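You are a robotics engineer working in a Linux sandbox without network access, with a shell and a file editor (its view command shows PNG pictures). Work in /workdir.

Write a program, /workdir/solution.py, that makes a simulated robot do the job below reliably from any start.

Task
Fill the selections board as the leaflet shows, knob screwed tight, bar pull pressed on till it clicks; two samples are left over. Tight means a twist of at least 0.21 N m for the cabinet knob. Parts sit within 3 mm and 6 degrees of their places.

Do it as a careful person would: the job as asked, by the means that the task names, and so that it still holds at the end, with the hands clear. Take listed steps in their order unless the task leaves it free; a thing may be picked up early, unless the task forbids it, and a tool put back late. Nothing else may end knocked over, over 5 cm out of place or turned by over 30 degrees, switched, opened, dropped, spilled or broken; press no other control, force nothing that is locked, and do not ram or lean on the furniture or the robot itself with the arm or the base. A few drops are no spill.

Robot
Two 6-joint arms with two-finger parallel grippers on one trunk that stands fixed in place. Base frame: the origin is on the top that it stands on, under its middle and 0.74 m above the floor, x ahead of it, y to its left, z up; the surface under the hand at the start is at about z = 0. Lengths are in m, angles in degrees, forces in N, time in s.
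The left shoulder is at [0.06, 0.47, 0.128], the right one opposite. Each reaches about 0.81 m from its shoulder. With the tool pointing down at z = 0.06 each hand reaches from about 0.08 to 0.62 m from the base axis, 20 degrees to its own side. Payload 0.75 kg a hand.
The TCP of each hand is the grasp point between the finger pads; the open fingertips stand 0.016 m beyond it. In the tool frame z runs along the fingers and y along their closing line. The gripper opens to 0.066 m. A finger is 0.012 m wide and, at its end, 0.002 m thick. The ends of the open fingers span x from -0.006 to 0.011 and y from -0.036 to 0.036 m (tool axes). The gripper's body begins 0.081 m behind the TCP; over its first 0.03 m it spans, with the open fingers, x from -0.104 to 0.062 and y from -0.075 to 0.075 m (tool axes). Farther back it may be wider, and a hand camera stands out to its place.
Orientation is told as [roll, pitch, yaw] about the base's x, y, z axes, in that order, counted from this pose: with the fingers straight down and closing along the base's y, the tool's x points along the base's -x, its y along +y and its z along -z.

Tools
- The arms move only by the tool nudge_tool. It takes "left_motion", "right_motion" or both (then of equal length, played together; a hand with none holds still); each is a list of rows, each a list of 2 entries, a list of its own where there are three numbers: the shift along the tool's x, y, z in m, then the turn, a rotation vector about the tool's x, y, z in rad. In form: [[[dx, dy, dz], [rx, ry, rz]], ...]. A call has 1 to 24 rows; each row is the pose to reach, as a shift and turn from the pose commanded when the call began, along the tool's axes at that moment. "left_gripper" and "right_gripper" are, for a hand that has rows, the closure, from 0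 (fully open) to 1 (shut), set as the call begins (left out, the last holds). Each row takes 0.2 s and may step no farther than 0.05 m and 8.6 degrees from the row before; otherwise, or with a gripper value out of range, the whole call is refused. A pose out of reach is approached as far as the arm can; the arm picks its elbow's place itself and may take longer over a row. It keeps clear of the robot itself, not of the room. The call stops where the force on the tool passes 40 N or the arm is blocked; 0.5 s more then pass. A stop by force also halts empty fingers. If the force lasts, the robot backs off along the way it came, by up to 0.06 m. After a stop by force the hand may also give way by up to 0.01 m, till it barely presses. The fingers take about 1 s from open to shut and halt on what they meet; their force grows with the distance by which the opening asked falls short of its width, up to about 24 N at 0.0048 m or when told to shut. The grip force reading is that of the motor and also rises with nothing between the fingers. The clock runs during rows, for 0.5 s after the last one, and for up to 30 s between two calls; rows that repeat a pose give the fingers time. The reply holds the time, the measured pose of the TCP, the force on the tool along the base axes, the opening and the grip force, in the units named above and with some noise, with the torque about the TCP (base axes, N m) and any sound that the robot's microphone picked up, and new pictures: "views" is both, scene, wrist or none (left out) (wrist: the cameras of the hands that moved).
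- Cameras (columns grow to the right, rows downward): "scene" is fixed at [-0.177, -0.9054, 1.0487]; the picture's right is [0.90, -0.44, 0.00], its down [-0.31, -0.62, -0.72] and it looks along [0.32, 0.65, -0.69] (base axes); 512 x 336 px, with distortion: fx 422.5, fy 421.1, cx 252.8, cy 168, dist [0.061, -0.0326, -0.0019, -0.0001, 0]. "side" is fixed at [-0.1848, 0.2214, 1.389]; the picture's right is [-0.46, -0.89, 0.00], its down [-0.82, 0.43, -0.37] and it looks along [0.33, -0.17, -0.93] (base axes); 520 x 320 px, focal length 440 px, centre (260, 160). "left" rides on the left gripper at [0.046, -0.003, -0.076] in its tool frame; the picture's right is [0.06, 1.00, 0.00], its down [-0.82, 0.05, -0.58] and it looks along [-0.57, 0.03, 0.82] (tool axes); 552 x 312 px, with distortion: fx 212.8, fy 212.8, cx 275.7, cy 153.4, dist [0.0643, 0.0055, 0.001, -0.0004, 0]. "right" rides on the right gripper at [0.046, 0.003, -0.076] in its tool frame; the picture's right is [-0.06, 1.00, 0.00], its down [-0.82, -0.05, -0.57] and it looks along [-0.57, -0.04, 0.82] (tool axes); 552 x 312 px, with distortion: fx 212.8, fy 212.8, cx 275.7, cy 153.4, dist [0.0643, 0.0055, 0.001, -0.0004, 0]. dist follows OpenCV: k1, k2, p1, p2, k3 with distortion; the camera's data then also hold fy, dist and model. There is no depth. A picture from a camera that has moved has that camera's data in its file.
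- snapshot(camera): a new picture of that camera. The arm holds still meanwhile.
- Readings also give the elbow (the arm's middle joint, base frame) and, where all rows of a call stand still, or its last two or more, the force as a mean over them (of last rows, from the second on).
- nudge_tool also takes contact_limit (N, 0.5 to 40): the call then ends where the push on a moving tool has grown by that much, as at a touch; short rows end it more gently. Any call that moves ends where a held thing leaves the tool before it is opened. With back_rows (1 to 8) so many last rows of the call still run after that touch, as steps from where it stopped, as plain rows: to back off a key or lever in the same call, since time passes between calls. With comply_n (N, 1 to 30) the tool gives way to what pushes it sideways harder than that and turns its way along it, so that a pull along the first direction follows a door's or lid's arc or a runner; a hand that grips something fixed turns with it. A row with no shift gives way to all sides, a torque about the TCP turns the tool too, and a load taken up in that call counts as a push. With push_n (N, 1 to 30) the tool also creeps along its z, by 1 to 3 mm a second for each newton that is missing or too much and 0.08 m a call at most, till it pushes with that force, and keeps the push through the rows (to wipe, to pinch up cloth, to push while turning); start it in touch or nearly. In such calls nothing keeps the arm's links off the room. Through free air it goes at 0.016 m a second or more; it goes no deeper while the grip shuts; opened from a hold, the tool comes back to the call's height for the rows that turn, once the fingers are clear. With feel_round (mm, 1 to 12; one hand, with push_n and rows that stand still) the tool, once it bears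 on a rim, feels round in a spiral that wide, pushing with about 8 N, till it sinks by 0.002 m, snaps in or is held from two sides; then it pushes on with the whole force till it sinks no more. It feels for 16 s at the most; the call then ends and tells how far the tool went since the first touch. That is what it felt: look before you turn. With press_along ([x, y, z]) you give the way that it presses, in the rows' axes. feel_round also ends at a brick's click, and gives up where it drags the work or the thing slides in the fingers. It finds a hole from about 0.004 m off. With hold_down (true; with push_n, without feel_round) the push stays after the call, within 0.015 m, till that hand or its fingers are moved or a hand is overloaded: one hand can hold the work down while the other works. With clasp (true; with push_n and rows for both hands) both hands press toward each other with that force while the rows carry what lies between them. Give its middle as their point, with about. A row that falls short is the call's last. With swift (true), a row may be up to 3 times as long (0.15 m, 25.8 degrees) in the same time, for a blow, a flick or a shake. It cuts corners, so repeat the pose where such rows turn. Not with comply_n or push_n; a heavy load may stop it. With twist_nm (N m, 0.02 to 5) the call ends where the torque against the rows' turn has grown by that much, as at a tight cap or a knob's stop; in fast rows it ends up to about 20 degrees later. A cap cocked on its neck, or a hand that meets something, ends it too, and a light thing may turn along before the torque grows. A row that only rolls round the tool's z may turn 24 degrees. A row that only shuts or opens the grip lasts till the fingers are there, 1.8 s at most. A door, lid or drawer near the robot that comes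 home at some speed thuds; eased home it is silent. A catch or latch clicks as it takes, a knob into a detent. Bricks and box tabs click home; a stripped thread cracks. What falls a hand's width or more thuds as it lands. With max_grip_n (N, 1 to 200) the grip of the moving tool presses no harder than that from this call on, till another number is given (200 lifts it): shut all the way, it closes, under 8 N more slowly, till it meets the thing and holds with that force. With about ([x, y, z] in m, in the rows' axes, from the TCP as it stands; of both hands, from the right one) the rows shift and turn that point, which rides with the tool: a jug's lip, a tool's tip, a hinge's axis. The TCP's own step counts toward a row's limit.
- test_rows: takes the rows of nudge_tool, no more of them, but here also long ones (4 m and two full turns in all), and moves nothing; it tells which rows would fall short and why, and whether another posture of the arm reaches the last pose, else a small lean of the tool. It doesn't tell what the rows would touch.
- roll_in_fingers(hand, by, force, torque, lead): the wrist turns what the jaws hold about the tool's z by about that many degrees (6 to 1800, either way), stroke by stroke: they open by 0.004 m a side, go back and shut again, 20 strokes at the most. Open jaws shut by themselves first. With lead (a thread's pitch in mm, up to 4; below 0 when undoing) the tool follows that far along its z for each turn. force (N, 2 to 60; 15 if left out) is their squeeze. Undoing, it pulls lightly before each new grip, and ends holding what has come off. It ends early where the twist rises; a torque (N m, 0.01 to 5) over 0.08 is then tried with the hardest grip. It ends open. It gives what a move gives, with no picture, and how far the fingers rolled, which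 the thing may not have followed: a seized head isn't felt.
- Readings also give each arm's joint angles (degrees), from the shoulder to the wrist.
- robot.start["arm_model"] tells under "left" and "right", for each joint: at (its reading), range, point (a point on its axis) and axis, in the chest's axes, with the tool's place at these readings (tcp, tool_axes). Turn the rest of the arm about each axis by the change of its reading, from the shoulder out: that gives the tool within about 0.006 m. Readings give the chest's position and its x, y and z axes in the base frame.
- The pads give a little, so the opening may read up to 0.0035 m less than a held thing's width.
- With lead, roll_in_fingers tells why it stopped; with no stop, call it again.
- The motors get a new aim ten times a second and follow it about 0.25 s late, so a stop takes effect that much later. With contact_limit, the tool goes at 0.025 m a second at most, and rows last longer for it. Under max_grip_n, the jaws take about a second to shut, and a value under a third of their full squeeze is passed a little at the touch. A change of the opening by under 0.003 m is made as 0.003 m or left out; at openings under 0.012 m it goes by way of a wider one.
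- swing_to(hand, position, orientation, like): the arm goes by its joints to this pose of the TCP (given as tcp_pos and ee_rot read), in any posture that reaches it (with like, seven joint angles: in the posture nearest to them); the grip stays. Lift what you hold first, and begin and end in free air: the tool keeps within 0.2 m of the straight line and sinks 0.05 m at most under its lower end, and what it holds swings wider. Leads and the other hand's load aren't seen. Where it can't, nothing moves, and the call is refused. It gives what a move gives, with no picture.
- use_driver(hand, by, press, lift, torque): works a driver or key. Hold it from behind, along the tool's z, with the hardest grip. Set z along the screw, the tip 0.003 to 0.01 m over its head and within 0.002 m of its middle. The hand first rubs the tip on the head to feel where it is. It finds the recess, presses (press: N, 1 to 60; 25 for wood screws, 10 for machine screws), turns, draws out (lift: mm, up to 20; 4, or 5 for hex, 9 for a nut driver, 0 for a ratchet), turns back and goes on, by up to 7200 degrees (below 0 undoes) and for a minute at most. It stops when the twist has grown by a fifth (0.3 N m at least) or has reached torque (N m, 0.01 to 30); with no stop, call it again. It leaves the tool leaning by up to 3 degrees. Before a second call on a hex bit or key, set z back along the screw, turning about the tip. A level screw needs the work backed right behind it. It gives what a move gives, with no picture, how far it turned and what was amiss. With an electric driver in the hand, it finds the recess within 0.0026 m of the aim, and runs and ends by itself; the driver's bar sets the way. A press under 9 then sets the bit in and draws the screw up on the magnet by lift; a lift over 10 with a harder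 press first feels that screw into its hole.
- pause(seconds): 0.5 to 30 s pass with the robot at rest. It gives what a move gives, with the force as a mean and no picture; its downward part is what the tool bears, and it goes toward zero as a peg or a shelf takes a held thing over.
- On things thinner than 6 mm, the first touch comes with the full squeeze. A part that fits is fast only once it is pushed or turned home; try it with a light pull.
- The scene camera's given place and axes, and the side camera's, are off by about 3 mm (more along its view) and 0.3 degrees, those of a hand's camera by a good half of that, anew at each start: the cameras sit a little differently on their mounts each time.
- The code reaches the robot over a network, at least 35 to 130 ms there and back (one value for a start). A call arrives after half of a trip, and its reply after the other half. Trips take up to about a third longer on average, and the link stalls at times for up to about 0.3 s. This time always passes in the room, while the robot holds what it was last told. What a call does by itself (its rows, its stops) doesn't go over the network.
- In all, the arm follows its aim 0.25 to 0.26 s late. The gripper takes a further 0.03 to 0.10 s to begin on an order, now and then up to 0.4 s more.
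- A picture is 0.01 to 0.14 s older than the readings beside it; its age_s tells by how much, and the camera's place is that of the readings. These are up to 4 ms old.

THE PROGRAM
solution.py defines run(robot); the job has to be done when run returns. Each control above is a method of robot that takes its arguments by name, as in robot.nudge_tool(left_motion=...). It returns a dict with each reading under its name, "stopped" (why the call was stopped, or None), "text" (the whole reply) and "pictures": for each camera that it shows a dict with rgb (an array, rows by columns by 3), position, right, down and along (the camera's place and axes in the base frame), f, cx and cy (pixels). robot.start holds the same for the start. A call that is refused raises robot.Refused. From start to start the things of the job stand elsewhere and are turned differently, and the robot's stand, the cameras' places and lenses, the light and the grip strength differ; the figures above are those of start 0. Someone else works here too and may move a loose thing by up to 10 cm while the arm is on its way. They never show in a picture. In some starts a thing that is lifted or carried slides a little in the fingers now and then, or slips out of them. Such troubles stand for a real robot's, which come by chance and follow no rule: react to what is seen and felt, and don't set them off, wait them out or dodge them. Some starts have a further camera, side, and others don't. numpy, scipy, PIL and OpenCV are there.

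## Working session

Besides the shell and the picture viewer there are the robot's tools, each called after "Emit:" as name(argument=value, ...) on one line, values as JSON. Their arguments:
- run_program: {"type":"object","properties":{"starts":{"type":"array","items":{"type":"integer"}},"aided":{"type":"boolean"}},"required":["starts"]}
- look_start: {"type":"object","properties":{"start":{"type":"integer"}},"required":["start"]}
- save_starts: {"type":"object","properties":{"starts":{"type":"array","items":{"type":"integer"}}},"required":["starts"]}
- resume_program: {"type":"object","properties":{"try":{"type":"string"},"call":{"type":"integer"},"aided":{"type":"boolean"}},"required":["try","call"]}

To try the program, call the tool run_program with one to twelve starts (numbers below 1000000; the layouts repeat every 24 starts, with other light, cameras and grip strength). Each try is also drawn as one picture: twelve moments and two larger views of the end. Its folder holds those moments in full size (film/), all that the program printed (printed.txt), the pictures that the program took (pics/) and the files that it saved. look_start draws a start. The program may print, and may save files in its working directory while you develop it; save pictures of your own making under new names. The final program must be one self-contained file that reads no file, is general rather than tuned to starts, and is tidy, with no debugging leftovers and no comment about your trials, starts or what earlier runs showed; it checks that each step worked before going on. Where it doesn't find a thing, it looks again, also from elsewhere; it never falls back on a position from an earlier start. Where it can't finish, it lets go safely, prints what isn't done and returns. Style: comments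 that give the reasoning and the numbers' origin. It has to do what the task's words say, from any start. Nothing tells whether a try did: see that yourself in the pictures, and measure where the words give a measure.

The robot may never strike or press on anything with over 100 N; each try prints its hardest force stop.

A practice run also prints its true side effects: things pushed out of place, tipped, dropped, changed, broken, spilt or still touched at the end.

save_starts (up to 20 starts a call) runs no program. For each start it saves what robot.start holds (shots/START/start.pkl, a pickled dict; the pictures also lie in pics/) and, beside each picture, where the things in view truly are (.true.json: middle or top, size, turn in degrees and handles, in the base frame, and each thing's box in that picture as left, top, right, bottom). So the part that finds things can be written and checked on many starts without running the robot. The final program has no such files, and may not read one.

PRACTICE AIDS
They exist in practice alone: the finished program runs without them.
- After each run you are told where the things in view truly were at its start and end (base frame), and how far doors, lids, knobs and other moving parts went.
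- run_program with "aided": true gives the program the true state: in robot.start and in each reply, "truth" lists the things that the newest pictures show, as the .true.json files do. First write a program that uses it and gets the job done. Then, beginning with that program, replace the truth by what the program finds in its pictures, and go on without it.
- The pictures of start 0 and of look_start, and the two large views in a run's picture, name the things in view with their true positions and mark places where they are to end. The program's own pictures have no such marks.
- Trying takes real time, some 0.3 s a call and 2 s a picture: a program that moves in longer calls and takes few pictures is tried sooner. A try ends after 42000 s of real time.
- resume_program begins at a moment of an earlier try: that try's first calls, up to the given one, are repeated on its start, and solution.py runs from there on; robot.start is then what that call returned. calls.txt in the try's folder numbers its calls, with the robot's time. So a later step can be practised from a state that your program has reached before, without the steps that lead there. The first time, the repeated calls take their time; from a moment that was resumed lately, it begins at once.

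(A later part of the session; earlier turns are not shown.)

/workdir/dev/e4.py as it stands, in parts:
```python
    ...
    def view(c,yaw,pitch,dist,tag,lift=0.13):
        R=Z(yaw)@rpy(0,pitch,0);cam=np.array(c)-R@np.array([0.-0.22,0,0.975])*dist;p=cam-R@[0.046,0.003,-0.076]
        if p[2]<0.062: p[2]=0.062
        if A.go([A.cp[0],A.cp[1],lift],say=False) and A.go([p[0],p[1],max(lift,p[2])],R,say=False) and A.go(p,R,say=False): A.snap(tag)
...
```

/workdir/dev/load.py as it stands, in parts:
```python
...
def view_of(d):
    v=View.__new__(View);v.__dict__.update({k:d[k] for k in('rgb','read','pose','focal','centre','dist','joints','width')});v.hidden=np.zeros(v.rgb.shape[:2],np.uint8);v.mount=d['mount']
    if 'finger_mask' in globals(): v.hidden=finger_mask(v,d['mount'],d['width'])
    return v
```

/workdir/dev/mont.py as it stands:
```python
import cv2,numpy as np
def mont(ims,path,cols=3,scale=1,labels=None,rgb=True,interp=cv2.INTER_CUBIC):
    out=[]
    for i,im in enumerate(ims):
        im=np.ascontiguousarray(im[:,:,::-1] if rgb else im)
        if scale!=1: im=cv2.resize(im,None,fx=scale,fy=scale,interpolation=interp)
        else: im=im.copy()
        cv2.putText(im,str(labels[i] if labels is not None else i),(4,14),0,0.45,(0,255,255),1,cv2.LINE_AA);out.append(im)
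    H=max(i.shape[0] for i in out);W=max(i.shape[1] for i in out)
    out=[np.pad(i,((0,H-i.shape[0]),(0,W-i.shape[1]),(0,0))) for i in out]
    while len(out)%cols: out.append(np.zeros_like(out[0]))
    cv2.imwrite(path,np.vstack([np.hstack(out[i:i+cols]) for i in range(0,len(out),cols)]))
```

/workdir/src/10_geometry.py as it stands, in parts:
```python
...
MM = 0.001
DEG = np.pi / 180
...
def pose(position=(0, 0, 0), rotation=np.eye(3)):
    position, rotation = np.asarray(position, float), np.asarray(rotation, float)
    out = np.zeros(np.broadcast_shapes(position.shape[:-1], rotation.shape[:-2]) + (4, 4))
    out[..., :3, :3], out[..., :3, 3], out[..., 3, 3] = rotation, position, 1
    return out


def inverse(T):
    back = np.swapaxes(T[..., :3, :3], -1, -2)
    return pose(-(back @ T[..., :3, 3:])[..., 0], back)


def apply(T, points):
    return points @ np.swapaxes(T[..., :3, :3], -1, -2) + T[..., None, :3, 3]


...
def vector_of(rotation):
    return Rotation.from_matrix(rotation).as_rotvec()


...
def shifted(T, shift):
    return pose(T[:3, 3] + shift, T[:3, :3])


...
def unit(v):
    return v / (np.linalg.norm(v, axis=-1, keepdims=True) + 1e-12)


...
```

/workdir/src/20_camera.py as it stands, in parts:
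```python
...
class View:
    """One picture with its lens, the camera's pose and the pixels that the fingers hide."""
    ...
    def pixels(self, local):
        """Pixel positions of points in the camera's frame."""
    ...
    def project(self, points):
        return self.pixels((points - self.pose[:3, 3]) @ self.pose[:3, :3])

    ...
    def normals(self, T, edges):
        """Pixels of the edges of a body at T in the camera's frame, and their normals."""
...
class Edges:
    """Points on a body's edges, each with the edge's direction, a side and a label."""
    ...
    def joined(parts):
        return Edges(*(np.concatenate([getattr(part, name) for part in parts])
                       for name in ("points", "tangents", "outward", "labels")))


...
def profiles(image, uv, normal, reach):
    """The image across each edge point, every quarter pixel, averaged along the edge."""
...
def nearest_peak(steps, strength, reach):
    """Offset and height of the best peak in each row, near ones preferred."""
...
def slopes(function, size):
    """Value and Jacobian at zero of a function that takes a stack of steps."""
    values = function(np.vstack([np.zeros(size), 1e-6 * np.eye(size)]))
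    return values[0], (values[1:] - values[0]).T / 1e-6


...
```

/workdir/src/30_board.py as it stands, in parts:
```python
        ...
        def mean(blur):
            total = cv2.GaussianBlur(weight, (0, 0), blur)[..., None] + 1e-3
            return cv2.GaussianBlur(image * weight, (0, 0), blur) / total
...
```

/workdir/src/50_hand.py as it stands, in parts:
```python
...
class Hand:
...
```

```bash
cd /workdir && cat src/50_hand.py dev/e5.py dev/common.py dev/load.py dev/mk.sh
```

```text
# --------------------------------------------------------------------------------------
# One arm: what its readings truly mean, and how to move it
# --------------------------------------------------------------------------------------
OPEN = 66 * MM

# How far an arm may be off what it reads: its six joints' zeros, its base against the board
# (shift, turn) and its camera on the gripper (shift, turn). The wrist has the large errors.
ERROR_SPREAD = np.r_[np.array([0.6, 0.8, 0.8, 3, 3, 3]) * DEG,
                     np.array([50, 50, 5]) * MM, np.array([0.8, 0.8, 8]) * DEG,
                     np.array([2, 2, 2]) * MM, np.array([0.2, 0.2, 0.2]) * DEG]


class Hand:
    def __init__(self, robot, side):
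        self.robot, self.side = robot, side
        self.chain = Chain(robot.start, side)
        self.note(robot.start)
        self.command = self.read
        self.camera_read = inverse(self.read) @ View(robot.start["pictures"][side]).read
        self.base_guess = pose()
        self.errors = np.zeros(len(ERROR_SPREAD))
        self.sightings = []
        self.finger_shift = None

    def note(self, reply):
        angles = Rotation.from_euler("xyz", reply[self.side + "_ee_rot"], degrees=True)
        self.read = pose(reply[self.side + "_tcp_pos"], angles.as_matrix() @ TOOL_DOWN)
        self.width = reply[self.side + "_width"]
        self.force = np.array(reply[self.side + "_ft_force"], float)
        self.torque = np.array(reply[self.side + "_ft_torque"], float)
        self.reply = reply

    # ---- the error model ----
    def base(self, errors=None):
        """The robot's base frame in the board's frame."""
        errors = self.errors if errors is None else errors
        return moved(self.base_guess, errors[..., 6:12], np.zeros(3))

    def mount(self, errors=None):
        """The camera in the tool's frame."""
        errors = self.errors if errors is None else errors
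        return moved(self.camera_read, errors[..., 12:])

    def tool_at(self, q):
        return self.base() @ self.chain.forward(q + self.errors[:6])

    def joints_for(self, tool):
        return self.chain.joints(inverse(self.base()) @ tool) - self.errors[:6]

    @property
    def tool(self):
        """Where the tool truly is, in the board's frame."""
        return self.tool_at(self.chain.joints(self.read))

    @property
    def aim(self):
        """Where the tool has been told to be."""
        return self.tool_at(self.chain.joints(self.command))

    def calibrate(self):
        """Fit the errors to all sightings of the board so far."""
        q, seen, information = map(np.array, zip(*self.sightings))
        # Play in the joints leaves about 0.3 mm and 0.06 degrees that no fixed error explains.
        play = np.diag([0.3 * MM] * 3 + [0.06 * DEG] * 3) ** 2
        whiten = np.swapaxes(np.linalg.cholesky(np.linalg.inv(np.linalg.inv(information) + play)), 1, 2)

        def misses(steps):
            errors = self.errors + steps
            cameras = (self.base(errors)[:, None] @ self.chain.forward(q + errors[:, None, :6])
                       @ self.mount(errors)[:, None])
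            gaps = difference(cameras.reshape(-1, 4, 4), np.tile(seen, (len(steps), 1, 1)))
            return (whiten @ gaps.reshape(len(steps), -1, 6, 1)).reshape(len(steps), -1)

        prior, centre = 1 / ERROR_SPREAD**2, np.zeros(len(ERROR_SPREAD))
        if self.finger_shift is not None:
            prior[12:15], centre[12:15] = 1 / (0.4 * MM) ** 2, self.finger_shift
        for number in range(5):
            miss, jacobian = slopes(misses, len(ERROR_SPREAD))
            size = (miss**2).reshape(-1, 6).mean(axis=1)
            weight = np.repeat(1 / (1 + size / 3) if number else np.ones_like(size), 6)
            self.errors = self.errors - np.linalg.solve(
                jacobian.T @ (jacobian * weight[:, None]) + np.diag(prior),
                jacobian.T @ (weight * miss) + prior * (self.errors - centre))
        return np.sqrt(size)

    def look(self):
        """A new picture, placed in the board's frame, with the fingers masked."""
        view = View(self.robot.snapshot(camera=self.side)["pictures"][self.side])
        view.joints = self.chain.joints(view.read @ inverse(self.camera_read))
        view.hand, view.width = self, self.width
        view.pose = self.tool_at(view.joints) @ self.mount()
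        view.hidden = finger_mask(view, self.mount(), self.width)
        return view

    # ---- motion ----
    def play(self, aims, closure=None, **options):
        """One call: a row for each of these poses of the tool (board's frame)."""
        commands = self.chain.forward(self.joints_for(np.array(aims)))
        if np.isnan(commands).any():
            raise Trouble("a pose is out of the arm's reach")
        steps = difference(inverse(self.command) @ commands, pose())
        options[self.side + "_motion"] = [[s[:3].tolist(), s[3:].tolist()] for s in steps]
        if closure is not None:
            options[self.side + "_gripper"] = float(np.clip(closure, 0, 1))
        reply = self.robot.nudge_tool(**options)
        self.note(reply)
        self.command = self.read if reply["stopped"] else commands[-1]
        return reply["stopped"]

    def follow(self, aims, **options):
        """Play a path of any length; 20 rows a call keep its turn under half a circle."""
        for first in range(0, len(aims), 20):
            stopped = self.play(aims[first:first + 20], **options)
            if stopped:
                return stopped
        return None

    def line(self, goal, stride=30 * MM, start=None):
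        """Rows along the straight line to goal."""
        start = self.aim if start is None else start
        gap = difference(goal, start)
        count = int(max(np.linalg.norm(gap[:3]) / stride, np.linalg.norm(gap[3:]) / (6 * DEG))) + 1
        return list(moved(start, np.arange(1, count + 1)[:, None] / count * gap))

    def arc(self, goal, start=None):
        """Rows along a straight line of the joints: never out of reach between two good poses."""
        a, b = self.joints_for(np.array([self.aim if start is None else start, goal]))
        fine = self.tool_at(a + np.linspace(0, 1, 21)[:, None] * (b - a))
        gaps = difference(fine[1:], fine[:-1])
        count = int(20 * max(np.linalg.norm(gaps[:, :3], axis=1).max() / (40 * MM),
                             np.linalg.norm(gaps[:, 3:], axis=1).max() / (7.5 * DEG))) + 1
        return list(self.tool_at(a + np.arange(1, count + 1)[:, None] / count * (b - a)))


class Trouble(Exception): pass
def finger_mask(view,mount,width):
    m=np.zeros((312,552),np.uint8)
    if mount[1,3]<0.0 and view.hand.side=='left' or view.hand.side=='left':
        a=[(0,138),(204,98),(210,120),(130,312),(0,312)];b=[(347,106),(552,150),(552,312),(400,312),(340,128)]
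    else:
        a=[(0,150),(198,106),(206,128),(148,312),(0,312)];b=[(348,97),(552,135),(552,312),(425,312),(342,120)]
    for q in (a,b):cv2.fillPoly(m,[np.array(q,np.int32)],1)
    return cv2.dilate(m,np.ones((13,13),np.uint8))
def looking(hand,at,yaw,lean,roll,dist,row=55):
    R=turn(2,yaw*DEG)@turn(0,roll*DEG)@tool_axes(0,lean*DEG)
    m=hand.mount();sight=R@m[:3,:3]@unit(np.array([0,(row-153.4)/212.8,1]))
    return pose(np.array(at)-sight*dist-R@m[:3,3],R)
def ok(hand,T): return hand.chain.margin(hand.joints_for(T))>4*DEG
def run(robot):
    H={s:Hand(robot,s) for s in('left','right')}
    truth={}
    snap=robot.snapshot
    def snap2(camera):
        r=snap(camera=camera)
        for t in r.get('truth') or []: truth[t['name']]=t
        return r
    for t in robot.start['truth']: truth[t['name']]=t
    B=np.array(truth['selections board']['centre'])*[1,1,0]
    for s,h in H.items():
        sg=1 if s=='left' else -1
        h.follow(h.arc(pose([0.34,sg*0.42,0.25],TOOL_DOWN)))
    for s,h in H.items():
        sg=1 if s=='left' else -1
        h.follow(h.arc(pose([0.22,sg*0.10,0.24],tool_axes(-sg*25*DEG))))
        v=h.look();b=locate_board(v);h.base_guess=inverse(b);v.pose=h.base_guess@v.pose
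        V=[]
        def sight(v,spread):
            f=fit_board(v,spread);V.append(v)
            if f and f[2]>0.6: h.sightings.append((v.joints,f[0],f[1]));r=h.calibrate()
            else: r=[-1]
            print(s,f and (difference(f[0],v.pose)*[1e3,1e3,1e3,57,57,57],round(f[2],2)),round(r[-1],1))
        sight(v,(0.012,2.5*DEG))
        for at,yaw,lean,roll,dist in (((-20,40),-70,15,0,0.26),((-40,30),-30,5,12,0.22),((-50,60),10,15,0,0.22),((0,80),-110,5,-10,0.22),((-40,60),-70,25,15,0.19),((-40,90),-45,-5,-12,0.19),((20,60),-90,0,10,0.2)):
            T=looking(h,[at[0]*MM,sg*at[1]*MM,BOARD_TOP],sg*yaw,lean,sg*roll,dist)
            if not ok(h,T): print('skip');continue
            h.follow(h.arc(T));sight(h.look(),(0.006,1.5*DEG) if len(h.sightings)<4 else (0.002,0.5*DEG))
        print(h.errors/np.r_[[DEG]*6,[MM]*3,[DEG]*3,[MM]*3,[DEG]*3],(inverse(h.base())[:3,3]-B)*1000,h.calibrate())
        for v in V: v.pose=h.tool_at(v.joints)@h.mount();keep('cal',v)
        for x,y,z,yaw,lean in ((0.40,0.2,0.28,-35,20),(0.44,0.33,0.28,0,15),(0.36,0.33,0.28,0,5),(0.26,0.3,0.28,0,0),(0.17,0.26,0.28,0,-5),(0.12,0.23,0.28,0,-20),(0.14,0.24,0.28,-90,10),(0.3,0.42,0.28,60,0)):
            T=h.base()@pose([x,sg*y,z],tool_axes(sg*yaw*DEG,lean*DEG))
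            if not ok(h,T): print('skip',x,y);continue
            h.follow(h.arc(T));keep('survey',h.look())
        if int(B[1]*1000)==-10 and s=='right' and abs(robot.start['left_tcp_pos'][0]-0.3324)<1e-4:
            h.follow(h.arc(h.base()@pose([0.45,-0.55,0.1],tool_axes(-20*DEG,0))))
            for c in (0,0.2,0.4,0.6,0.8,1.0,0):
                h.play([h.aim]*5,closure=c);keep('finger',h.look())
        rng=np.random.default_rng(1)
        for n,t in truth.items():
            P=np.array(t['centre'])-B
            if 'selections' in n or (P[1]>0.1)!=(s=='left') or abs(P[1])>0.65: continue
            S=apply(h.base(),h.chain.shoulder[None])[0];az=np.arctan2(*(P-S)[1::-1])/DEG
            for k in range(30):
                T=looking(h,P,az+rng.uniform(-80,80),rng.uniform(0,20),0,rng.uniform(0.15,0.19),rng.uniform(45,80))
                tip=apply(T,np.array([[-0.104,y,-0.081] for y in(-.075,.075)]+[[0,0,0.016]]))
                if ok(h,T) and np.linalg.norm((T[:3,3]-S)[:2])>0.2 and not((tip[:,0]-0.73*tip[:,2]>0.11)&(abs(tip[:,1])<0.33)).any() and np.linalg.norm((T[:3,3]+B)[:2])>0.19 and T[2,3]>0.075: break
            else: continue
            up=lambda T:pose([T[0,3],T[1,3],0.17],T[:3,:3])
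            if not(ok(h,up(T)) and ok(h,up(h.aim))): continue
            h.follow(h.line(up(h.aim))+h.arc(up(T),up(h.aim))+h.line(T,start=up(T)));keep('close',h.look(),name=n)
        h.follow(h.line(shifted(h.aim,[0,0,0.06])) if ok(h,shifted(h.aim,[0,0,0.06])) else [h.aim]);h.follow(h.arc(h.base()@pose([0.34,sg*0.42,0.25],TOOL_DOWN)))
    DATA.append(dict(tag='truth',truth=truth,B=B));dump()
import pickle
np.set_printoptions(precision=2,suppress=True,linewidth=220)
DATA=[]
def keep(tag,view,**kw):
    h=view.hand
    DATA.append(dict(tag=tag,side=h.side,rgb=view.rgb,read=view.read,pose=view.pose,focal=view.focal,centre=view.centre,dist=view.dist,joints=view.joints,width=view.width,mount=h.mount(),camera_read=h.camera_read,**kw))
def dump(): pickle.dump(DATA,open('data.pkl','wb'))
import sys,pickle,time,glob;sys.path.insert(0,'/workdir/dev')
for f in sorted(glob.glob('/workdir/src/[0-8]*.py')): exec(compile(open(f).read(),f,'exec'))
from mont import mont
np.set_printoptions(precision=2,suppress=True,linewidth=200)
def view_of(d):
    v=View.__new__(View);v.__dict__.update({k:d[k] for k in('rgb','read','pose','focal','centre','dist','joints','width')});v.hidden=np.zeros(v.rgb.shape[:2],np.uint8);v.mount=d['mount']
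    if 'finger_mask' in globals(): v.hidden=finger_mask(v,d['mount'],d['width'])
    return v
#!/bin/bash
cd /workdir; cat src/[0-8]*.py "$@" > solution.py
```

View /workdir/start0/pics/000_scene.png

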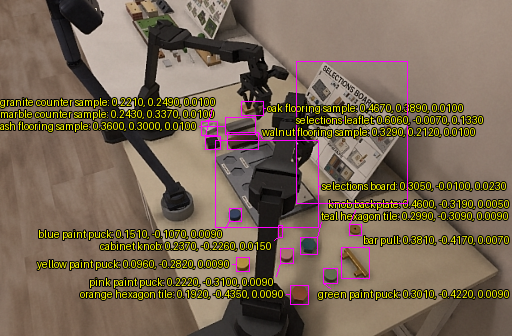

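```bash
cd /workdir && cat dev/mont.py && ls start0/pics runs/008_start0 runs/008_start0/pics | head -80; cat runs/008_start0/printed.txt | tail -30
```

```text
import cv2,numpy as np
def mont(ims,path,cols=3,scale=1,labels=None,rgb=True,interp=cv2.INTER_CUBIC):
    out=[]
    for i,im in enumerate(ims):
        im=np.ascontiguousarray(im[:,:,::-1] if rgb else im)
        if scale!=1: im=cv2.resize(im,None,fx=scale,fy=scale,interpolation=interp)
        else: im=im.copy()
        cv2.putText(im,str(labels[i] if labels is not None else i),(4,14),0,0.45,(0,255,255),1,cv2.LINE_AA);out.append(im)
    H=max(i.shape[0] for i in out);W=max(i.shape[1] for i in out)
    out=[np.pad(i,((0,H-i.shape[0]),(0,W-i.shape[1]),(0,0))) for i in out]
    while len(out)%cols: out.append(np.zeros_like(out[0]))
    cv2.imwrite(path,np.vstack([np.hstack(out[i:i+cols]) for i in range(0,len(out),cols)]))
runs/008_start0:
calls.txt
data.pkl
film
film.png
pics
printed.txt
solution.py

runs/008_start0/pics:
000_left.json
000_left.png
000_right.json
000_right.png
000_scene.json
000_scene.png
000_side.json
000_side.png
005_left.json
005_left.png
007_left.json
007_left.png
009_left.json
009_left.png
012_left.json
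012_left.png
014_left.json
014_left.png
017_left.json
017_left.png
019_left.json
019_left.png
021_left.json
021_left.png
024_left.json
024_left.png
026_left.json
026_left.png
028_left.json
028_left.png
030_left.json
030_left.png
033_left.json
033_left.png
035_left.json
035_left.png
037_left.json
037_left.png
041_left.json
041_left.png
043_left.json
043_left.png
046_left.json
046_left.png
048_left.json
048_left.png
051_left.json
051_left.png
053_left.json
053_left.png
058_right.json
058_right.png
061_right.json
061_right.png
063_right.json
063_right.png
065_right.json
065_right.png
068_right.json
068_right.png
070_right.json
070_right.png
073_right.json
073_right.png
075_right.json
075_right.png
077_right.json
077_right.png
080_right.json
080_right.png
left (array([ 5.34, 13.85,  2.75, -1.86,  0.6 , -2.7 ]), np.float64(0.98)) 0.0
left (array([ 0.46, -0.08, -0.35, -0.4 ,  0.49,  0.01]), np.float64(0.98)) 0.2
left (array([1.19, 0.22, 0.37, 0.13, 0.15, 0.02]), np.float64(0.98)) 0.1
left (array([-0.5 ,  0.01,  0.  ,  0.05, -0.14, -0.08]), np.float64(1.0)) 0.3
left (array([ 1.26,  0.09,  0.15, -0.12,  0.27, -0.02]), np.float64(0.97)) 0.5
left (array([-0.4 , -0.47,  0.11,  0.02, -0.13,  0.11]), np.float64(0.95)) 0.4
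left (array([ 0.1 , -0.21, -0.05,  0.06, -0.02,  0.05]), np.float64(0.95)) 0.4
left (array([ 0.23, -0.07,  0.08, -0.02,  0.12,  0.03]), np.float64(0.97)) 0.5
[ 0.01  0.4  -0.29  1.67 -0.96  0.86  2.08  9.37  3.42 -0.27 -0.21 -3.46  0.7   0.37 -1.31  0.08 -0.33 -0.01] [ 0.82 -3.33 -3.46] [0.41 0.3  0.24 0.68 0.54 0.48 0.4  0.47]
right (array([-2.52, -2.22, -6.19,  0.46, -0.57, -0.13]), np.float64(0.98)) 0.0
right (array([-0.34,  1.44,  0.88,  0.02,  0.23,  0.08]), np.float64(0.97)) 0.3
right (array([ 1.92, -0.07,  0.13, -0.2 ,  0.07, -0.14]), np.float64(1.0)) 0.2
right (array([ 0.34,  0.36, -0.11, -0.08, -0.03,  0.08]), np.float64(0.99)) 0.4
right (array([-0.36, -0.7 , -0.77, -0.01,  0.08, -0.08]), np.float64(0.95)) 0.3
right (array([ 0.71, -0.07,  0.34,  0.06,  0.13,  0.09]), np.float64(0.92)) 0.5
right (array([ 0.51, -0.28, -0.33,  0.03,  0.01, -0.01]), np.float64(0.95)) 0.4
right (array([ 0.12,  0.19,  0.08, -0.  ,  0.03,  0.  ]), np.float64(0.95)) 0.2
[ 0.    0.43 -0.27 -0.17 -0.38  0.11 -3.33 -5.21 -0.72  0.05 -0.21 -0.02 -1.27  0.54  2.88 -0.18 -0.22 -0.  ] [ 2.33 -0.78  0.7 ] [0.48 0.41 0.48 0.38 0.4  0.52 0.39 0.22]
```

```bash
cd /workdir && cat > tmp/v.py <<'E'
exec(open('/workdir/dev/load.py').read())
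D=pickle.load(open('runs/008_start0/data.pkl','rb'))
print([(d['tag'],d.get('side'),d.get('name')) for d in D])
S=[d for d in D if d['tag']=='close']
mont([d['rgb'] for d in S][:12],'tmp/a.png',3,labels=[d['name'] for d in S])
S=[d for d in D if d['tag']=='finger']
mont([d['rgb'] for d in S][:6],'tmp/b.png',3,labels=[d['width'] for d in S])
E
python3 tmp/v.py
```

```text
[('cal', 'left', None), ('cal', 'left', None), ('cal', 'left', None), ('cal', 'left', None), ('cal', 'left', None), ('cal', 'left', None), ('cal', 'left', None), ('cal', 'left', None), ('survey', 'left', None), ('survey', 'left', None), ('survey', 'left', None), ('survey', 'left', None), ('survey', 'left', None), ('survey', 'left', None), ('survey', 'left', None), ('survey', 'left', None), ('close', 'left', 'oak flooring sample'), ('close', 'left', 'walnut flooring sample'), ('close', 'left', 'marble counter sample'), ('close', 'left', 'granite counter sample'), ('close', 'left', 'ash flooring sample'), ('cal', 'right', None), ('cal', 'right', None), ('cal', 'right', None), ('cal', 'right', None), ('cal', 'right', None), ('cal', 'right', None), ('cal', 'right', None), ('cal', 'right', None), ('survey', 'right', None), ('survey', 'right', None), ('survey', 'right', None), ('survey', 'right', None), ('survey', 'right', None), ('survey', 'right', None), ('survey', 'right', None), ('survey', 'right', None), ('finger', 'right', None), ('finger', 'right', None), ('finger', 'right', None), ('finger', 'right', None), ('finger', 'right', None), ('finger', 'right', None), ('finger', 'right', None), ('close', 'right', 'teal hexagon tile'), ('close', 'right', 'green paint puck'), ('close', 'right', 'blue paint puck'), ('close', 'right', 'knob backplate'), ('close', 'right', 'cabinet knob'), ('close', 'right', 'bar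 pull'), ('close', 'right', 'pink paint puck'), ('truth', None, None)]
```

View /workdir/tmp/a.png

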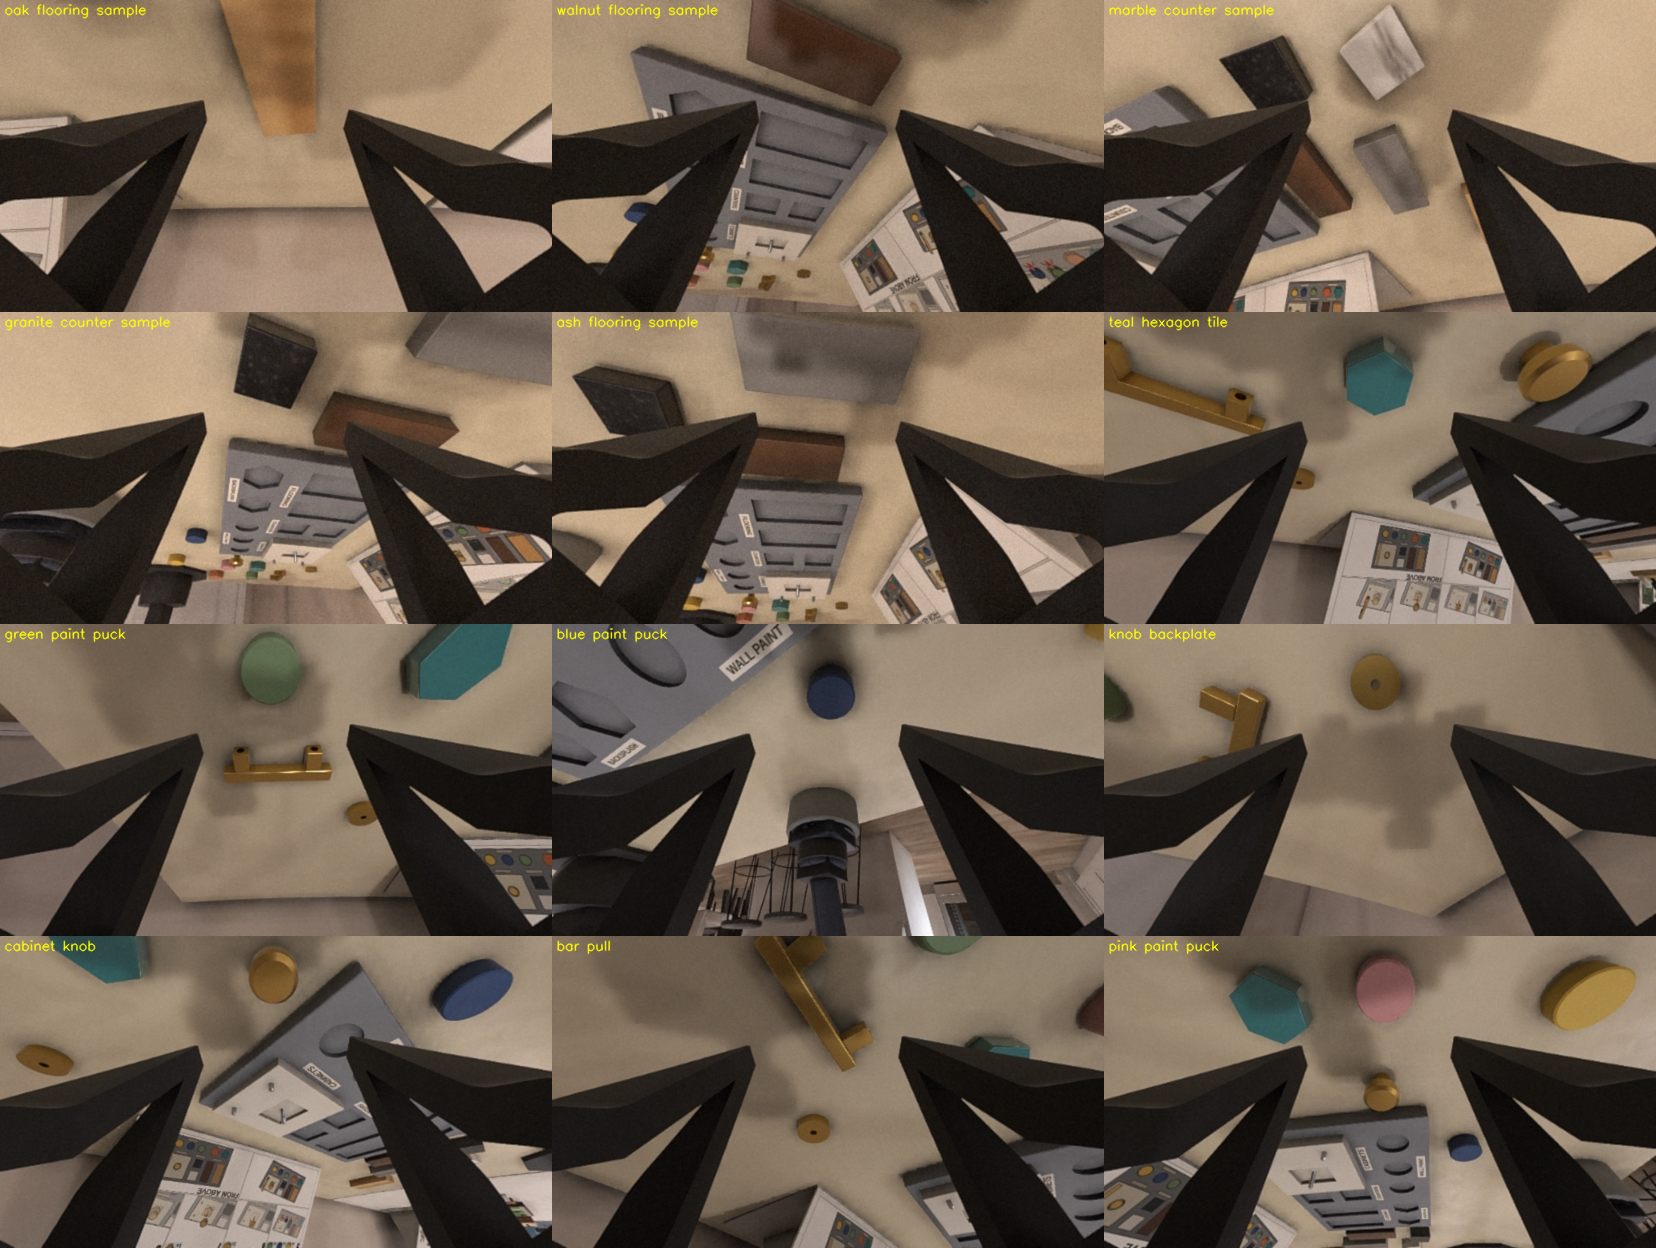

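View /workdir/tmp/b.png

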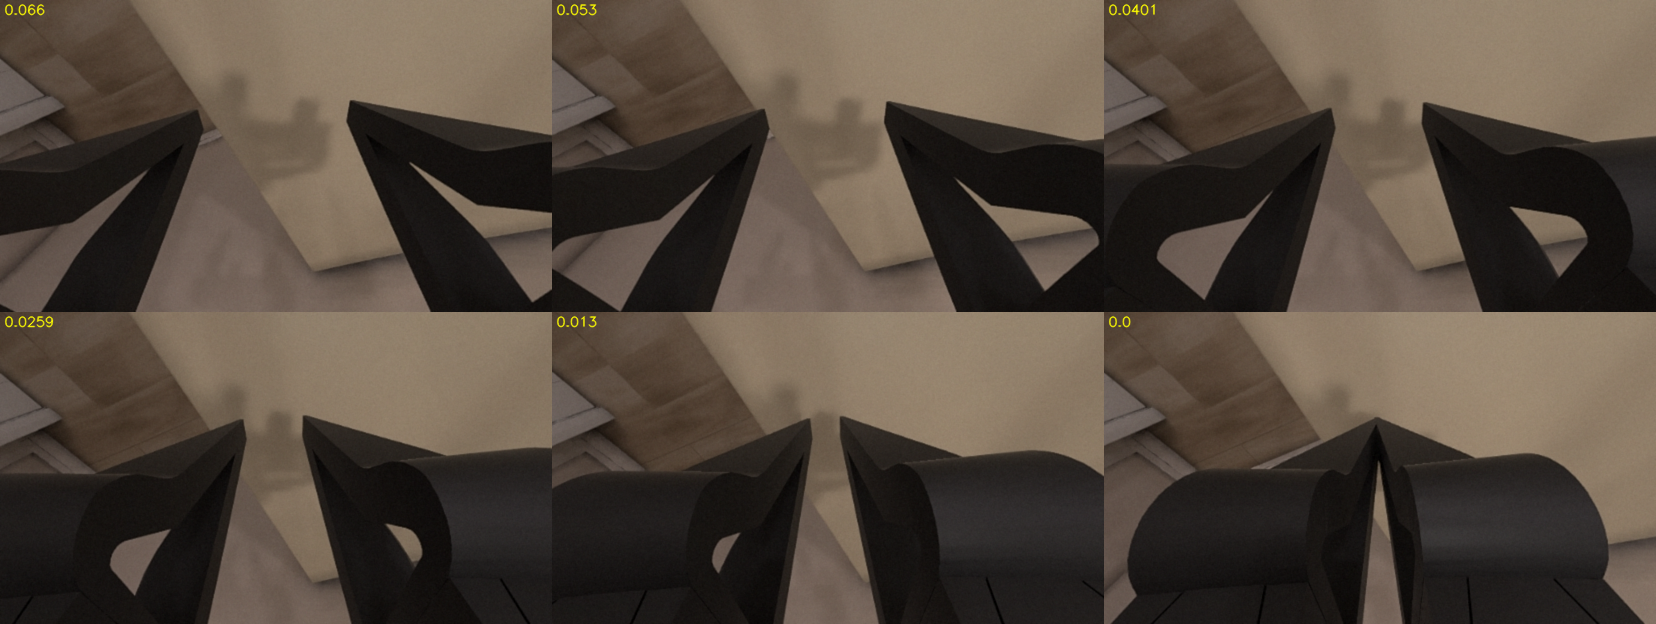

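```bash
cd /workdir && cat > src/25_fingers.py <<'E'
# --------------------------------------------------------------------------------------
# The fingers as their own camera sees them
# --------------------------------------------------------------------------------------
OPEN = 66 * MM
TIP = 16 * MM  # how far the fingertips stand beyond the TCP

# One finger's outline in the tool's frame, y counted from its pad: a point on the outer
# ridge, the near and the far corner of the tip, and a point on the far inner edge.
FINGER = np.array([[16.2, 21.0, -25.0], [9.2, 0.1, 14.6], [-1.0, -0.1, 14.3], [-20.6, 5.45, -40.0]]) * MM


def finger_outlines(width):
    return [(FINGER + [0, width / 2, 0]) * [1, side, 1] for side in (-1, 1)]


def finger_mask(view, mount, width):
    """The pixels hidden by the fingers and by the round feet that they stand on."""
    mask = np.zeros(view.rgb.shape[:2], np.uint8)
    for side, outline in zip((-1, 1), finger_outlines(width)):
        ridge, near, far, inner = view.pixels(apply(inverse(mount), outline))
        foot = view.pixels(apply(inverse(mount), np.array(
            [[24 * MM, side * (width / 2 + y), -43 * MM] for y in (8 * MM, 20 * MM)])))
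        down = far + 3 * (inner - far)
        for corners in ([near + 5 * (ridge - near), near, far, down],
                        [foot[0] + 20 * (foot[1] - foot[0]), foot[0], down]):
            polygon = np.array(corners + [down + [side * 2000, 0]])
            cv2.fillPoly(mask, [np.round(polygon).astype(np.int32)], 1)
    return cv2.dilate(mask, np.ones((5, 5), np.uint8))


def fit_fingers(view, mount, width):
    """The camera's mount shifted so that the fingers' outlines fit, and the share that does."""
    parts = []
    for side, (ridge, near, far, inner) in zip((-1, 1), finger_outlines(width)):
        for a, b, outward, count in ((near, ridge, [1, 0, 1], 30), (near, far, [0, -side, 0], 8),
                                     (far, inner, [0, -side, 0], 30)):
            along = np.linspace(0.15, 0.85, count)[:, None]
            parts.append(Edges(a + along * (b - a), unit(b - a), outward))
    edges = Edges.joined(parts)
    bright = np.sqrt(view.rgb.astype(np.float32).mean(axis=2))
    for reach in (12, 8, 4, 2, 2):
        uv, normal = view.normals(inverse(mount), edges)
        offset, height = nearest_peak(*profiles(bright, uv, normal, reach), reach)
        found = uv + offset[:, None] * normal
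        for number in range(4):
            miss, jacobian = slopes(lambda steps: ((view.pixels(
                (edges.points - mount[:3, 3] - steps[:, None]) @ mount[:3, :3]) - found)
                * normal).sum(axis=-1), 3)
            weight = np.clip(height, 0, 2) / (1 + (miss / (reach * 0.5**number)) ** 2) + 1e-6
            mount = shifted(mount, -np.linalg.solve(jacobian.T @ (jacobian * weight[:, None]),
                                                    jacobian.T @ (weight * miss)))
    return mount, np.mean((abs(miss) < 0.5) & (height > 0.5))


E
python3 - <<'E'
import re
p='/workdir/src/50_hand.py';s=open(p).read();s=s.replace("OPEN = 66 * MM\n\n","");open(p,'w').write(s)
E
cat > tmp/f.py <<'E'
exec(open('/workdir/dev/load.py').read())
class R: pass
out={'left':[],'right':[]}
for n in range(24):
    r=R();r.start=pickle.load(open(f'shots/{n}/start.pkl','rb'))
    for s in out:
        h=Hand(r,s);v=View(r.start['pictures'][s])
        m,sh=fit_fingers(v,h.camera_read,h.width)
        out[s].append(np.r_[(m-h.camera_read)[:3,3]*1000,sh,h.camera_read[:3,3]*1000])
for s in out:
    a=np.array(out[s]);print(s,a[:8],a.mean(0),a.std(0),a[:,3].min(),sep='\n')
for st in(0,2):
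  D=pickle.load(open(f'runs/008_start{st}/data.pkl','rb'))
  for s in out:
    a=[]
    for d in D:
        if d.get('side')==s:
            v=view_of(d);m,sh=fit_fingers(v,d['camera_read'],d['width']);a.append(np.r_[(m-d['camera_read'])[:3,3]*1000,sh,d['width']])
    a=np.array(a);print(st,s,np.median(a,0),a.std(0),(d0:=[d for d in D if d.get('side')==s][-1])['mount'][:3,3]*1000-d0['camera_read'][:3,3]*1000)
    if st==0 and s=='right':print(a[15:24])
D=pickle.load(open(f'runs/008_start0/data.pkl','rb'))
ims=[]
for d in [d for d in D if d['tag']=='finger'][:6]:
    v=view_of(d);im=v.rgb.copy();im[v.hidden>0,2]+=70;ims.append(im)
mont(ims,'tmp/a.png',3)
E
python3 tmp/f.py
```

```text
left
[[  1.2   -0.12  -3.1    0.94  45.77  -2.59 -74.97]
 [ -0.7   -1.8   -3.53   0.99  45.87  -2.82 -74.96]
 [  1.71   1.23   0.88   0.99  46.17  -2.11 -74.64]
 [  0.02  -1.38  -2.04   0.95  47.04  -2.4  -74.93]
 [  1.96   1.94  -4.68   0.96  46.67  -3.95 -74.87]
 [  0.55  -0.18  -0.59   0.97  45.84  -3.44 -75.25]
 [ -0.32   0.97  -5.04   0.9   46.17  -2.3  -74.56]
 [  2.01   0.21  -4.14   0.99  45.98  -2.86 -75.16]]
[  0.56   0.37  -2.29   0.93  46.31  -2.75 -74.92]
[1.19 1.14 1.82 0.06 0.48 0.53 0.21]
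0.7941176470588235
right
[[ -1.6    0.98   3.16   0.94  46.55   2.6  -76.83]
 [  1.75  -0.98  -1.62   0.99  46.22   2.27 -76.9 ]
 [  1.49   0.31  -0.17   0.95  46.16   2.56 -77.14]
 [  1.21  -1.07  -4.07   1.    46.23   3.23 -77.36]
 [  1.29   3.09  -2.96   0.82  46.89   2.93 -77.05]
 [ -2.85   0.66  -0.82   1.    46.96   2.46 -76.92]
 [ -1.24  -0.18   2.     0.75  46.19   2.63 -76.85]
 [  0.89   1.33  -3.52   0.97  46.56   2.32 -76.73]]
[  0.08   0.25  -0.95   0.94  46.46   2.68 -77.03]
[1.58 1.29 2.37 0.08 0.31 0.34 0.29]
0.7352941176470589
0 left [ 1.22 -0.12 -3.14  0.93  0.07] [0.03 0.02 0.06 0.05 0.  ] [ 0.7   0.37 -1.31]
0 right [-1.58  0.98  3.09  0.98  0.07] [ 4.5   0.35 11.26  0.17  0.02] [-1.27  0.54  2.88]
[[ -1.57   0.98   3.02   1.     0.07]
 [ -1.59   0.98   3.02   1.     0.07]
 [ -1.61   0.97   3.12   1.     0.05]
 [ -1.53   0.98   2.99   1.     0.04]
 [ -1.84   0.95   3.85   0.99   0.03]
 [ -1.88   0.95   3.99   0.95   0.01]
 [-26.67  -0.96  65.86   0.04   0.  ]
 [ -1.59   0.98   3.03   1.     0.07]
 [ -1.57   0.98   3.1    0.96   0.07]]
2 left [1.74 1.23 0.78 0.93 0.07] [0.03 0.03 0.11 0.06 0.  ] [1.84 1.81 2.08]
2 right [ 1.5   0.31 -0.14  0.91  0.07] [0.05 0.03 0.14 0.05 0.  ] [ 1.33  0.18 -1.39]
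```

View /workdir/tmp/a.png

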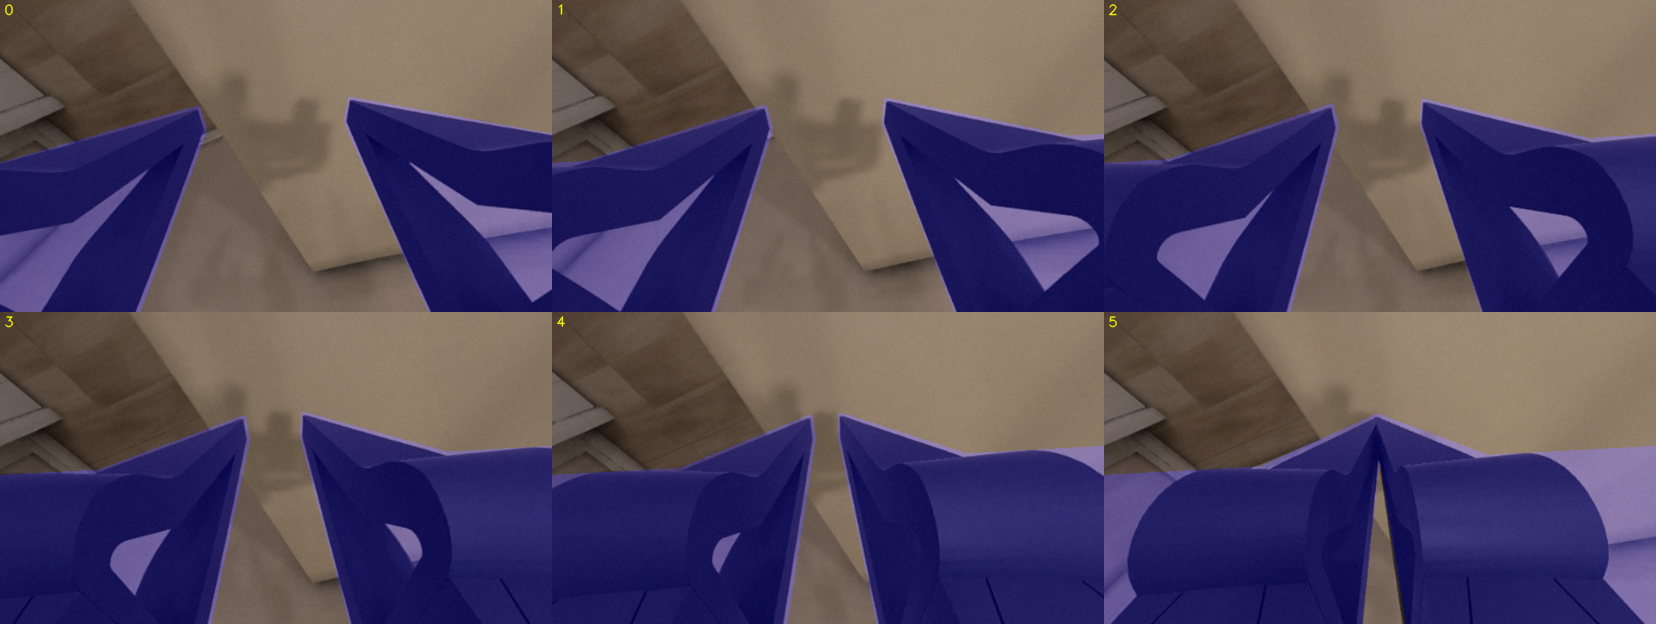

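```bash
cd /workdir && python3 - <<'E'
p='/workdir/src/25_fingers.py';s=open(p).read()
s=s.replace("FINGER = np.array([[16.2, 21.0, -25.0], [9.2, 0.1, 14.6], [-1.0, -0.1, 14.3], [-20.6, 5.45, -40.0]]) * MM","FINGER = np.array([[15.9, 21, -23.4], [8.9, 0.1, 16.2], [-1.3, -0.1, 15.9], [-20.9, 5.45, -38.4]]) * MM").replace("-43 * MM]","-41.5 * MM]")
open(p,'w').write(s)
E
ls runs/005_start0 runs/007_start0 | head -30; cat dev/e4.py dev/lib1.py | head -90; cat start0/pics/000_left.json; python3 -c "
import pickle
d=pickle.load(open('shots/0/start.pkl','rb'));print({k:v for k,v in d.items() if k not in('pictures','text','arm_model')})"
```

```text
runs/005_start0:
calls.txt
film
film.png
log.pkl
pics
printed.txt
solution.py

runs/007_start0:
calls.txt
film
film.png
log.pkl
pics
printed.txt
solution.py
def run(robot):
    L=Arm(robot,'left');A=Arm(robot,'right')
    T={t['name']:t for t in robot.start['truth']}
    L.go([0.30,0.40,0.25],rpy(0,0,0),say=False)
    A.go([0.24,-0.08,0.15],rpy(0,0,60),say=False);A.go([0.24,-0.08,0.07],say=False)
    q0=A.cq.copy();n0=len(MOV)
    for j,sg in enumerate(([1,0,0,1,0,1],[0,1,-1,0,1,0])):
        for a in list(np.arange(0,1.61,0.2))+list(np.arange(1.4,-1.61,-0.2))+list(np.arange(-1.4,1.01,0.2)):
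            p,R=A.K.fk(q0+np.radians(a)*np.array(sg));A.go(p,R,hold=0,say=False)
    LOG.append(dict(tag='sweep',M=MOV[n0:]))
    r=robot.pause(seconds=5);print(A.p,r['right_tcp_pos'])
    Z=lambda a:Rot.from_euler('z',a,degrees=True).as_matrix()
    def view(c,yaw,pitch,dist,tag,lift=0.13):
        R=Z(yaw)@rpy(0,pitch,0);cam=np.array(c)-R@np.array([0.-0.22,0,0.975])*dist;p=cam-R@[0.046,0.003,-0.076]
        if p[2]<0.062: p[2]=0.062
        if A.go([A.cp[0],A.cp[1],lift],say=False) and A.go([p[0],p[1],max(lift,p[2])],R,say=False) and A.go(p,R,say=False): A.snap(tag)
    for yaw,pitch in ((90,0),(90,-25),(60,-25),(20,-25),(0,0),(-30,-25),(130,-25)):
        view([0.345,-0.135,0.035],yaw,pitch,0.135,'door')
    for n in ('cabinet knob','bar pull','knob backplate','teal hexagon tile'):
        for yaw,pitch in ((90,-25),(30,10),(0,-35),(-45,-25),(-90,-25),(-150,0)):
            view(T[n]['centre'],yaw,pitch,0.14,n)
    dump()
import numpy as np, cv2, pickle, time
from scipy.spatial.transform import Rotation as Rot
np.set_printoptions(precision=4,suppress=True,linewidth=220)
R0=np.diag([-1.,1.,-1.])
def rpy(r,p,y): return Rot.from_euler('xyz',[r,p,y],degrees=True).as_matrix()@R0
def torpy(R): return Rot.from_matrix(R@R0).as_euler('xyz',degrees=True)
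LOG=[];MOV=[]
class Arm:
    def __init__(s,robot,side):
        s.robot=robot;s.side=side;s.K=Kin(robot.start if 'arm_model' in robot.start else ARM0,side);s.take(robot.start);s.cp=s.p.copy();s.cR=s.R.copy();s.cq=s.q.copy()
    def take(s,r):
        s.r=r
        s.p=np.array(r[s.side+'_tcp_pos']);s.R=rpy(*r[s.side+'_ee_rot']);s.f=np.array(r[s.side+'_ft_force']);s.w=r[s.side+'_width']
        s.q=np.radians(np.array(r[s.side+'_joint angles'])[JI])
    def rows(s,p,R,step=0.04,ang=7.5,hold=0):
        d=s.cR.T@(np.array(p)-s.cp);rv=Rot.from_matrix(s.cR.T@R).as_rotvec()
        n=int(max(1,np.ceil(np.linalg.norm(d)/step),np.ceil(np.degrees(np.linalg.norm(rv))/ang)))
        rows=[[list(d*k/n),list(rv*k/n)] for k in range(1,n+1)]
        return rows+[rows[-1]]*hold
    def ok(s,p,R):
        q=s.cq
        for d,rv in s.rows(p,R):
            q=s.K.ik(s.cp+s.cR@d,s.cR@Rot.from_rotvec(rv).as_matrix(),q)
            if q is None or q[2]<np.radians(22) or (np.minimum(q-s.K.lim[:,0],s.K.lim[:,1]-q)<0.04).any(): return False
        return True
    def go(s,p,R=None,grip=None,step=0.04,hold=1,say=True,**kw):
        R=s.cR if R is None else R
        p=np.array(p,float)
        if not s.ok(p,R):
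            print('skip',p,torpy(R));return None
        while True:
            rows=s.rows(p,R,step,hold=hold)
            part=len(rows)>24
            rows=rows[:24]
            a={s.side+'_motion':[[[float(x) for x in u] for u in r] for r in rows]}
            if grip is not None:a[s.side+'_gripper']=grip
            q0=s.q.copy();cq0=s.cq.copy()
            r=s.robot.nudge_tool(**a,**kw)
            s.take(r)
            for d,rv in rows: s.cq=s.K.ik(s.cp+s.cR@d,s.cR@Rot.from_rotvec(rv).as_matrix(),s.cq)
            s.cp=s.cp+s.cR@np.array(rows[-1][0]);s.cR=s.cR@Rot.from_rotvec(rows[-1][1]).as_matrix()
            if r['stopped']:
                s.cp=s.p.copy();s.cR=s.R.copy();s.cq=s.q.copy()
            qf=s.K.ik(s.p,s.R,s.q)
            MOV.append(dict(side=s.side,q0=q0,cq0=cq0,q=s.q,qf=qf,cq=s.cq,p=s.p,R=s.R,cp=s.cp,cR=s.cR,f=s.f,tq=r[s.side+'_ft_torque'],t=r['time_s'],stopped=r['stopped']))
            if say: print(s.side[0],r['time_s'],s.cp.round(4),torpy(s.cR).round(1),'err',((s.p-s.cp)*1000).round(1),'dq',np.degrees(s.q-s.cq).round(1),'mv',np.sign(np.degrees(s.cq-cq0).round(0)),'F',s.f,'w',s.w,r['stopped'] or '')
            if not part or r['stopped']: return r
    def snap(s,tag='',cam=None):
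        r=s.robot.snapshot(camera=cam or s.side)
        LOG.append(dict(tag=tag,side=s.side,pic=r['pictures'][cam or s.side],truth=r.get('truth'),p=s.p,R=s.R,q=s.q,w=s.w,f=s.f,cq=s.cq,tq=s.r[s.side+'_ft_torque']))
        return r['pictures'][cam or s.side]
def dump(): pickle.dump((LOG,MOV),open('log.pkl','wb'))
{"position": [0.2874, 0.1136, 0.29], "right": [-0.0545, 0.9984, 0.0141], "down": [0.8225, 0.0369, 0.5676], "along": [0.5662, 0.0426, -0.8232], "f": 212.8, "cx": 275.7, "cy": 153.4, "fy": 212.8, "dist": [0.0643, 0.0055, 0.001, -0.0004, 0], "model": "radial", "age_s": 0.031}{'stopped': None, 'time_s': 0.0, 'left_tcp_pos': [0.3324, 0.117, 0.2146], 'left_ee_rot': [0.8, 0.6, -0.3], 'left_ft_force': [0.4, 0.0, -0.5], 'left_ft_torque': [-0.01, 0.01, 0.01], 'left_width': 0.066, 'left_gripper_force': 0.0, 'left_joint angles': [52.3, 18.1, 0.0, 68.2, 0.0, 94.7, 52.0], 'left_elbow': [0.1521, 0.351, 0.3951], 'right_tcp_pos': [0.322, -0.144, 0.2148], 'right_ee_rot': [-0.7, 0.5, 0.3], 'right_ft_force': [0.5, 0.0, 0.9], 'right_ft_torque': [-0.03, -0.01, -0.03], 'right_width': 0.066, 'right_gripper_force': 0.1, 'right_joint angles': [51.2, 12.2, 0.0, 76.7, 0.0, 92.0, 50.9], 'right_elbow': [0.136, -0.375, 0.4091], 'chest position': [-0.0, -0.0001, 0.128], 'chest axes': [[1.0, 0.0, 0.0], [0.0, 1.0, 0.0], [0.0, 0.0, 1.0]]}
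```

```bash
cd /workdir && cat > tmp/f.py <<'E'
exec(open('/workdir/dev/load.py').read())
for run in('005_start0','007_start0','006_start1'):
  L,M=pickle.load(open(f'runs/{run}/log.pkl','rb'))
  for s in('left','right'):
    a=[]
    for d in L:
        if d.get('side')==s and 'pic' in d:
            v=View(d['pic']);m=inverse(pose(d['p'],d['R']))@v.read;a.append(np.r_[m[:3,3]*1000,vector_of(m[:3,:3])/DEG])
    if a:
        a=np.array(a);print(run,s,len(a),a.mean(0),a.std(0))
L,M=pickle.load(open(f'runs/007_start0/log.pkl','rb'))
ims=[];lab=[]
for d in L:
    if d['tag'] in('cabinet knob','bar pull','knob backplate'):
        t=[t for t in d['truth'] if t['name']==d['tag']]
        if not t: continue
        v=View(d['pic']);u=v.project(np.array(t[0]['centre'])).astype(int)
        im=np.pad(v.rgb,((80,80),(80,80),(0,0)))[u[1]+80-50:u[1]+80+50,u[0]+80-65:u[0]+80+65];ims.append(np.clip(im*1.4,0,255).astype(np.uint8));lab.append(d['tag'])
mont(ims,'tmp/a.png',4,3,lab)
E
python3 tmp/f.py
```

```text
005_start0 left 32 [  73.42  -48.92 -130.57  -25.31  -27.05   72.03] [105.29 229.02 219.95  10.83   6.63  46.06]
005_start0 right 32 [  73.88    6.69 -132.71  -24.13  -29.01   78.15] [105.43 142.02 219.57  10.71   6.3   47.71]
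007_start0 right 26 [ 46.2    2.65 -76.91 -26.9  -28.52  90.2 ] [0.4  0.25 0.2  0.04 0.04 0.03]
006_start1 left 45 [ 46.7   -2.36 -75.04 -28.05 -26.48  83.7 ] [0.46 0.28 0.19 0.05 0.04 0.05]
006_start1 right 45 [ 46.64   2.73 -76.97 -26.87 -28.54  90.29] [0.31 0.25 0.2  0.04 0.04 0.03]
```

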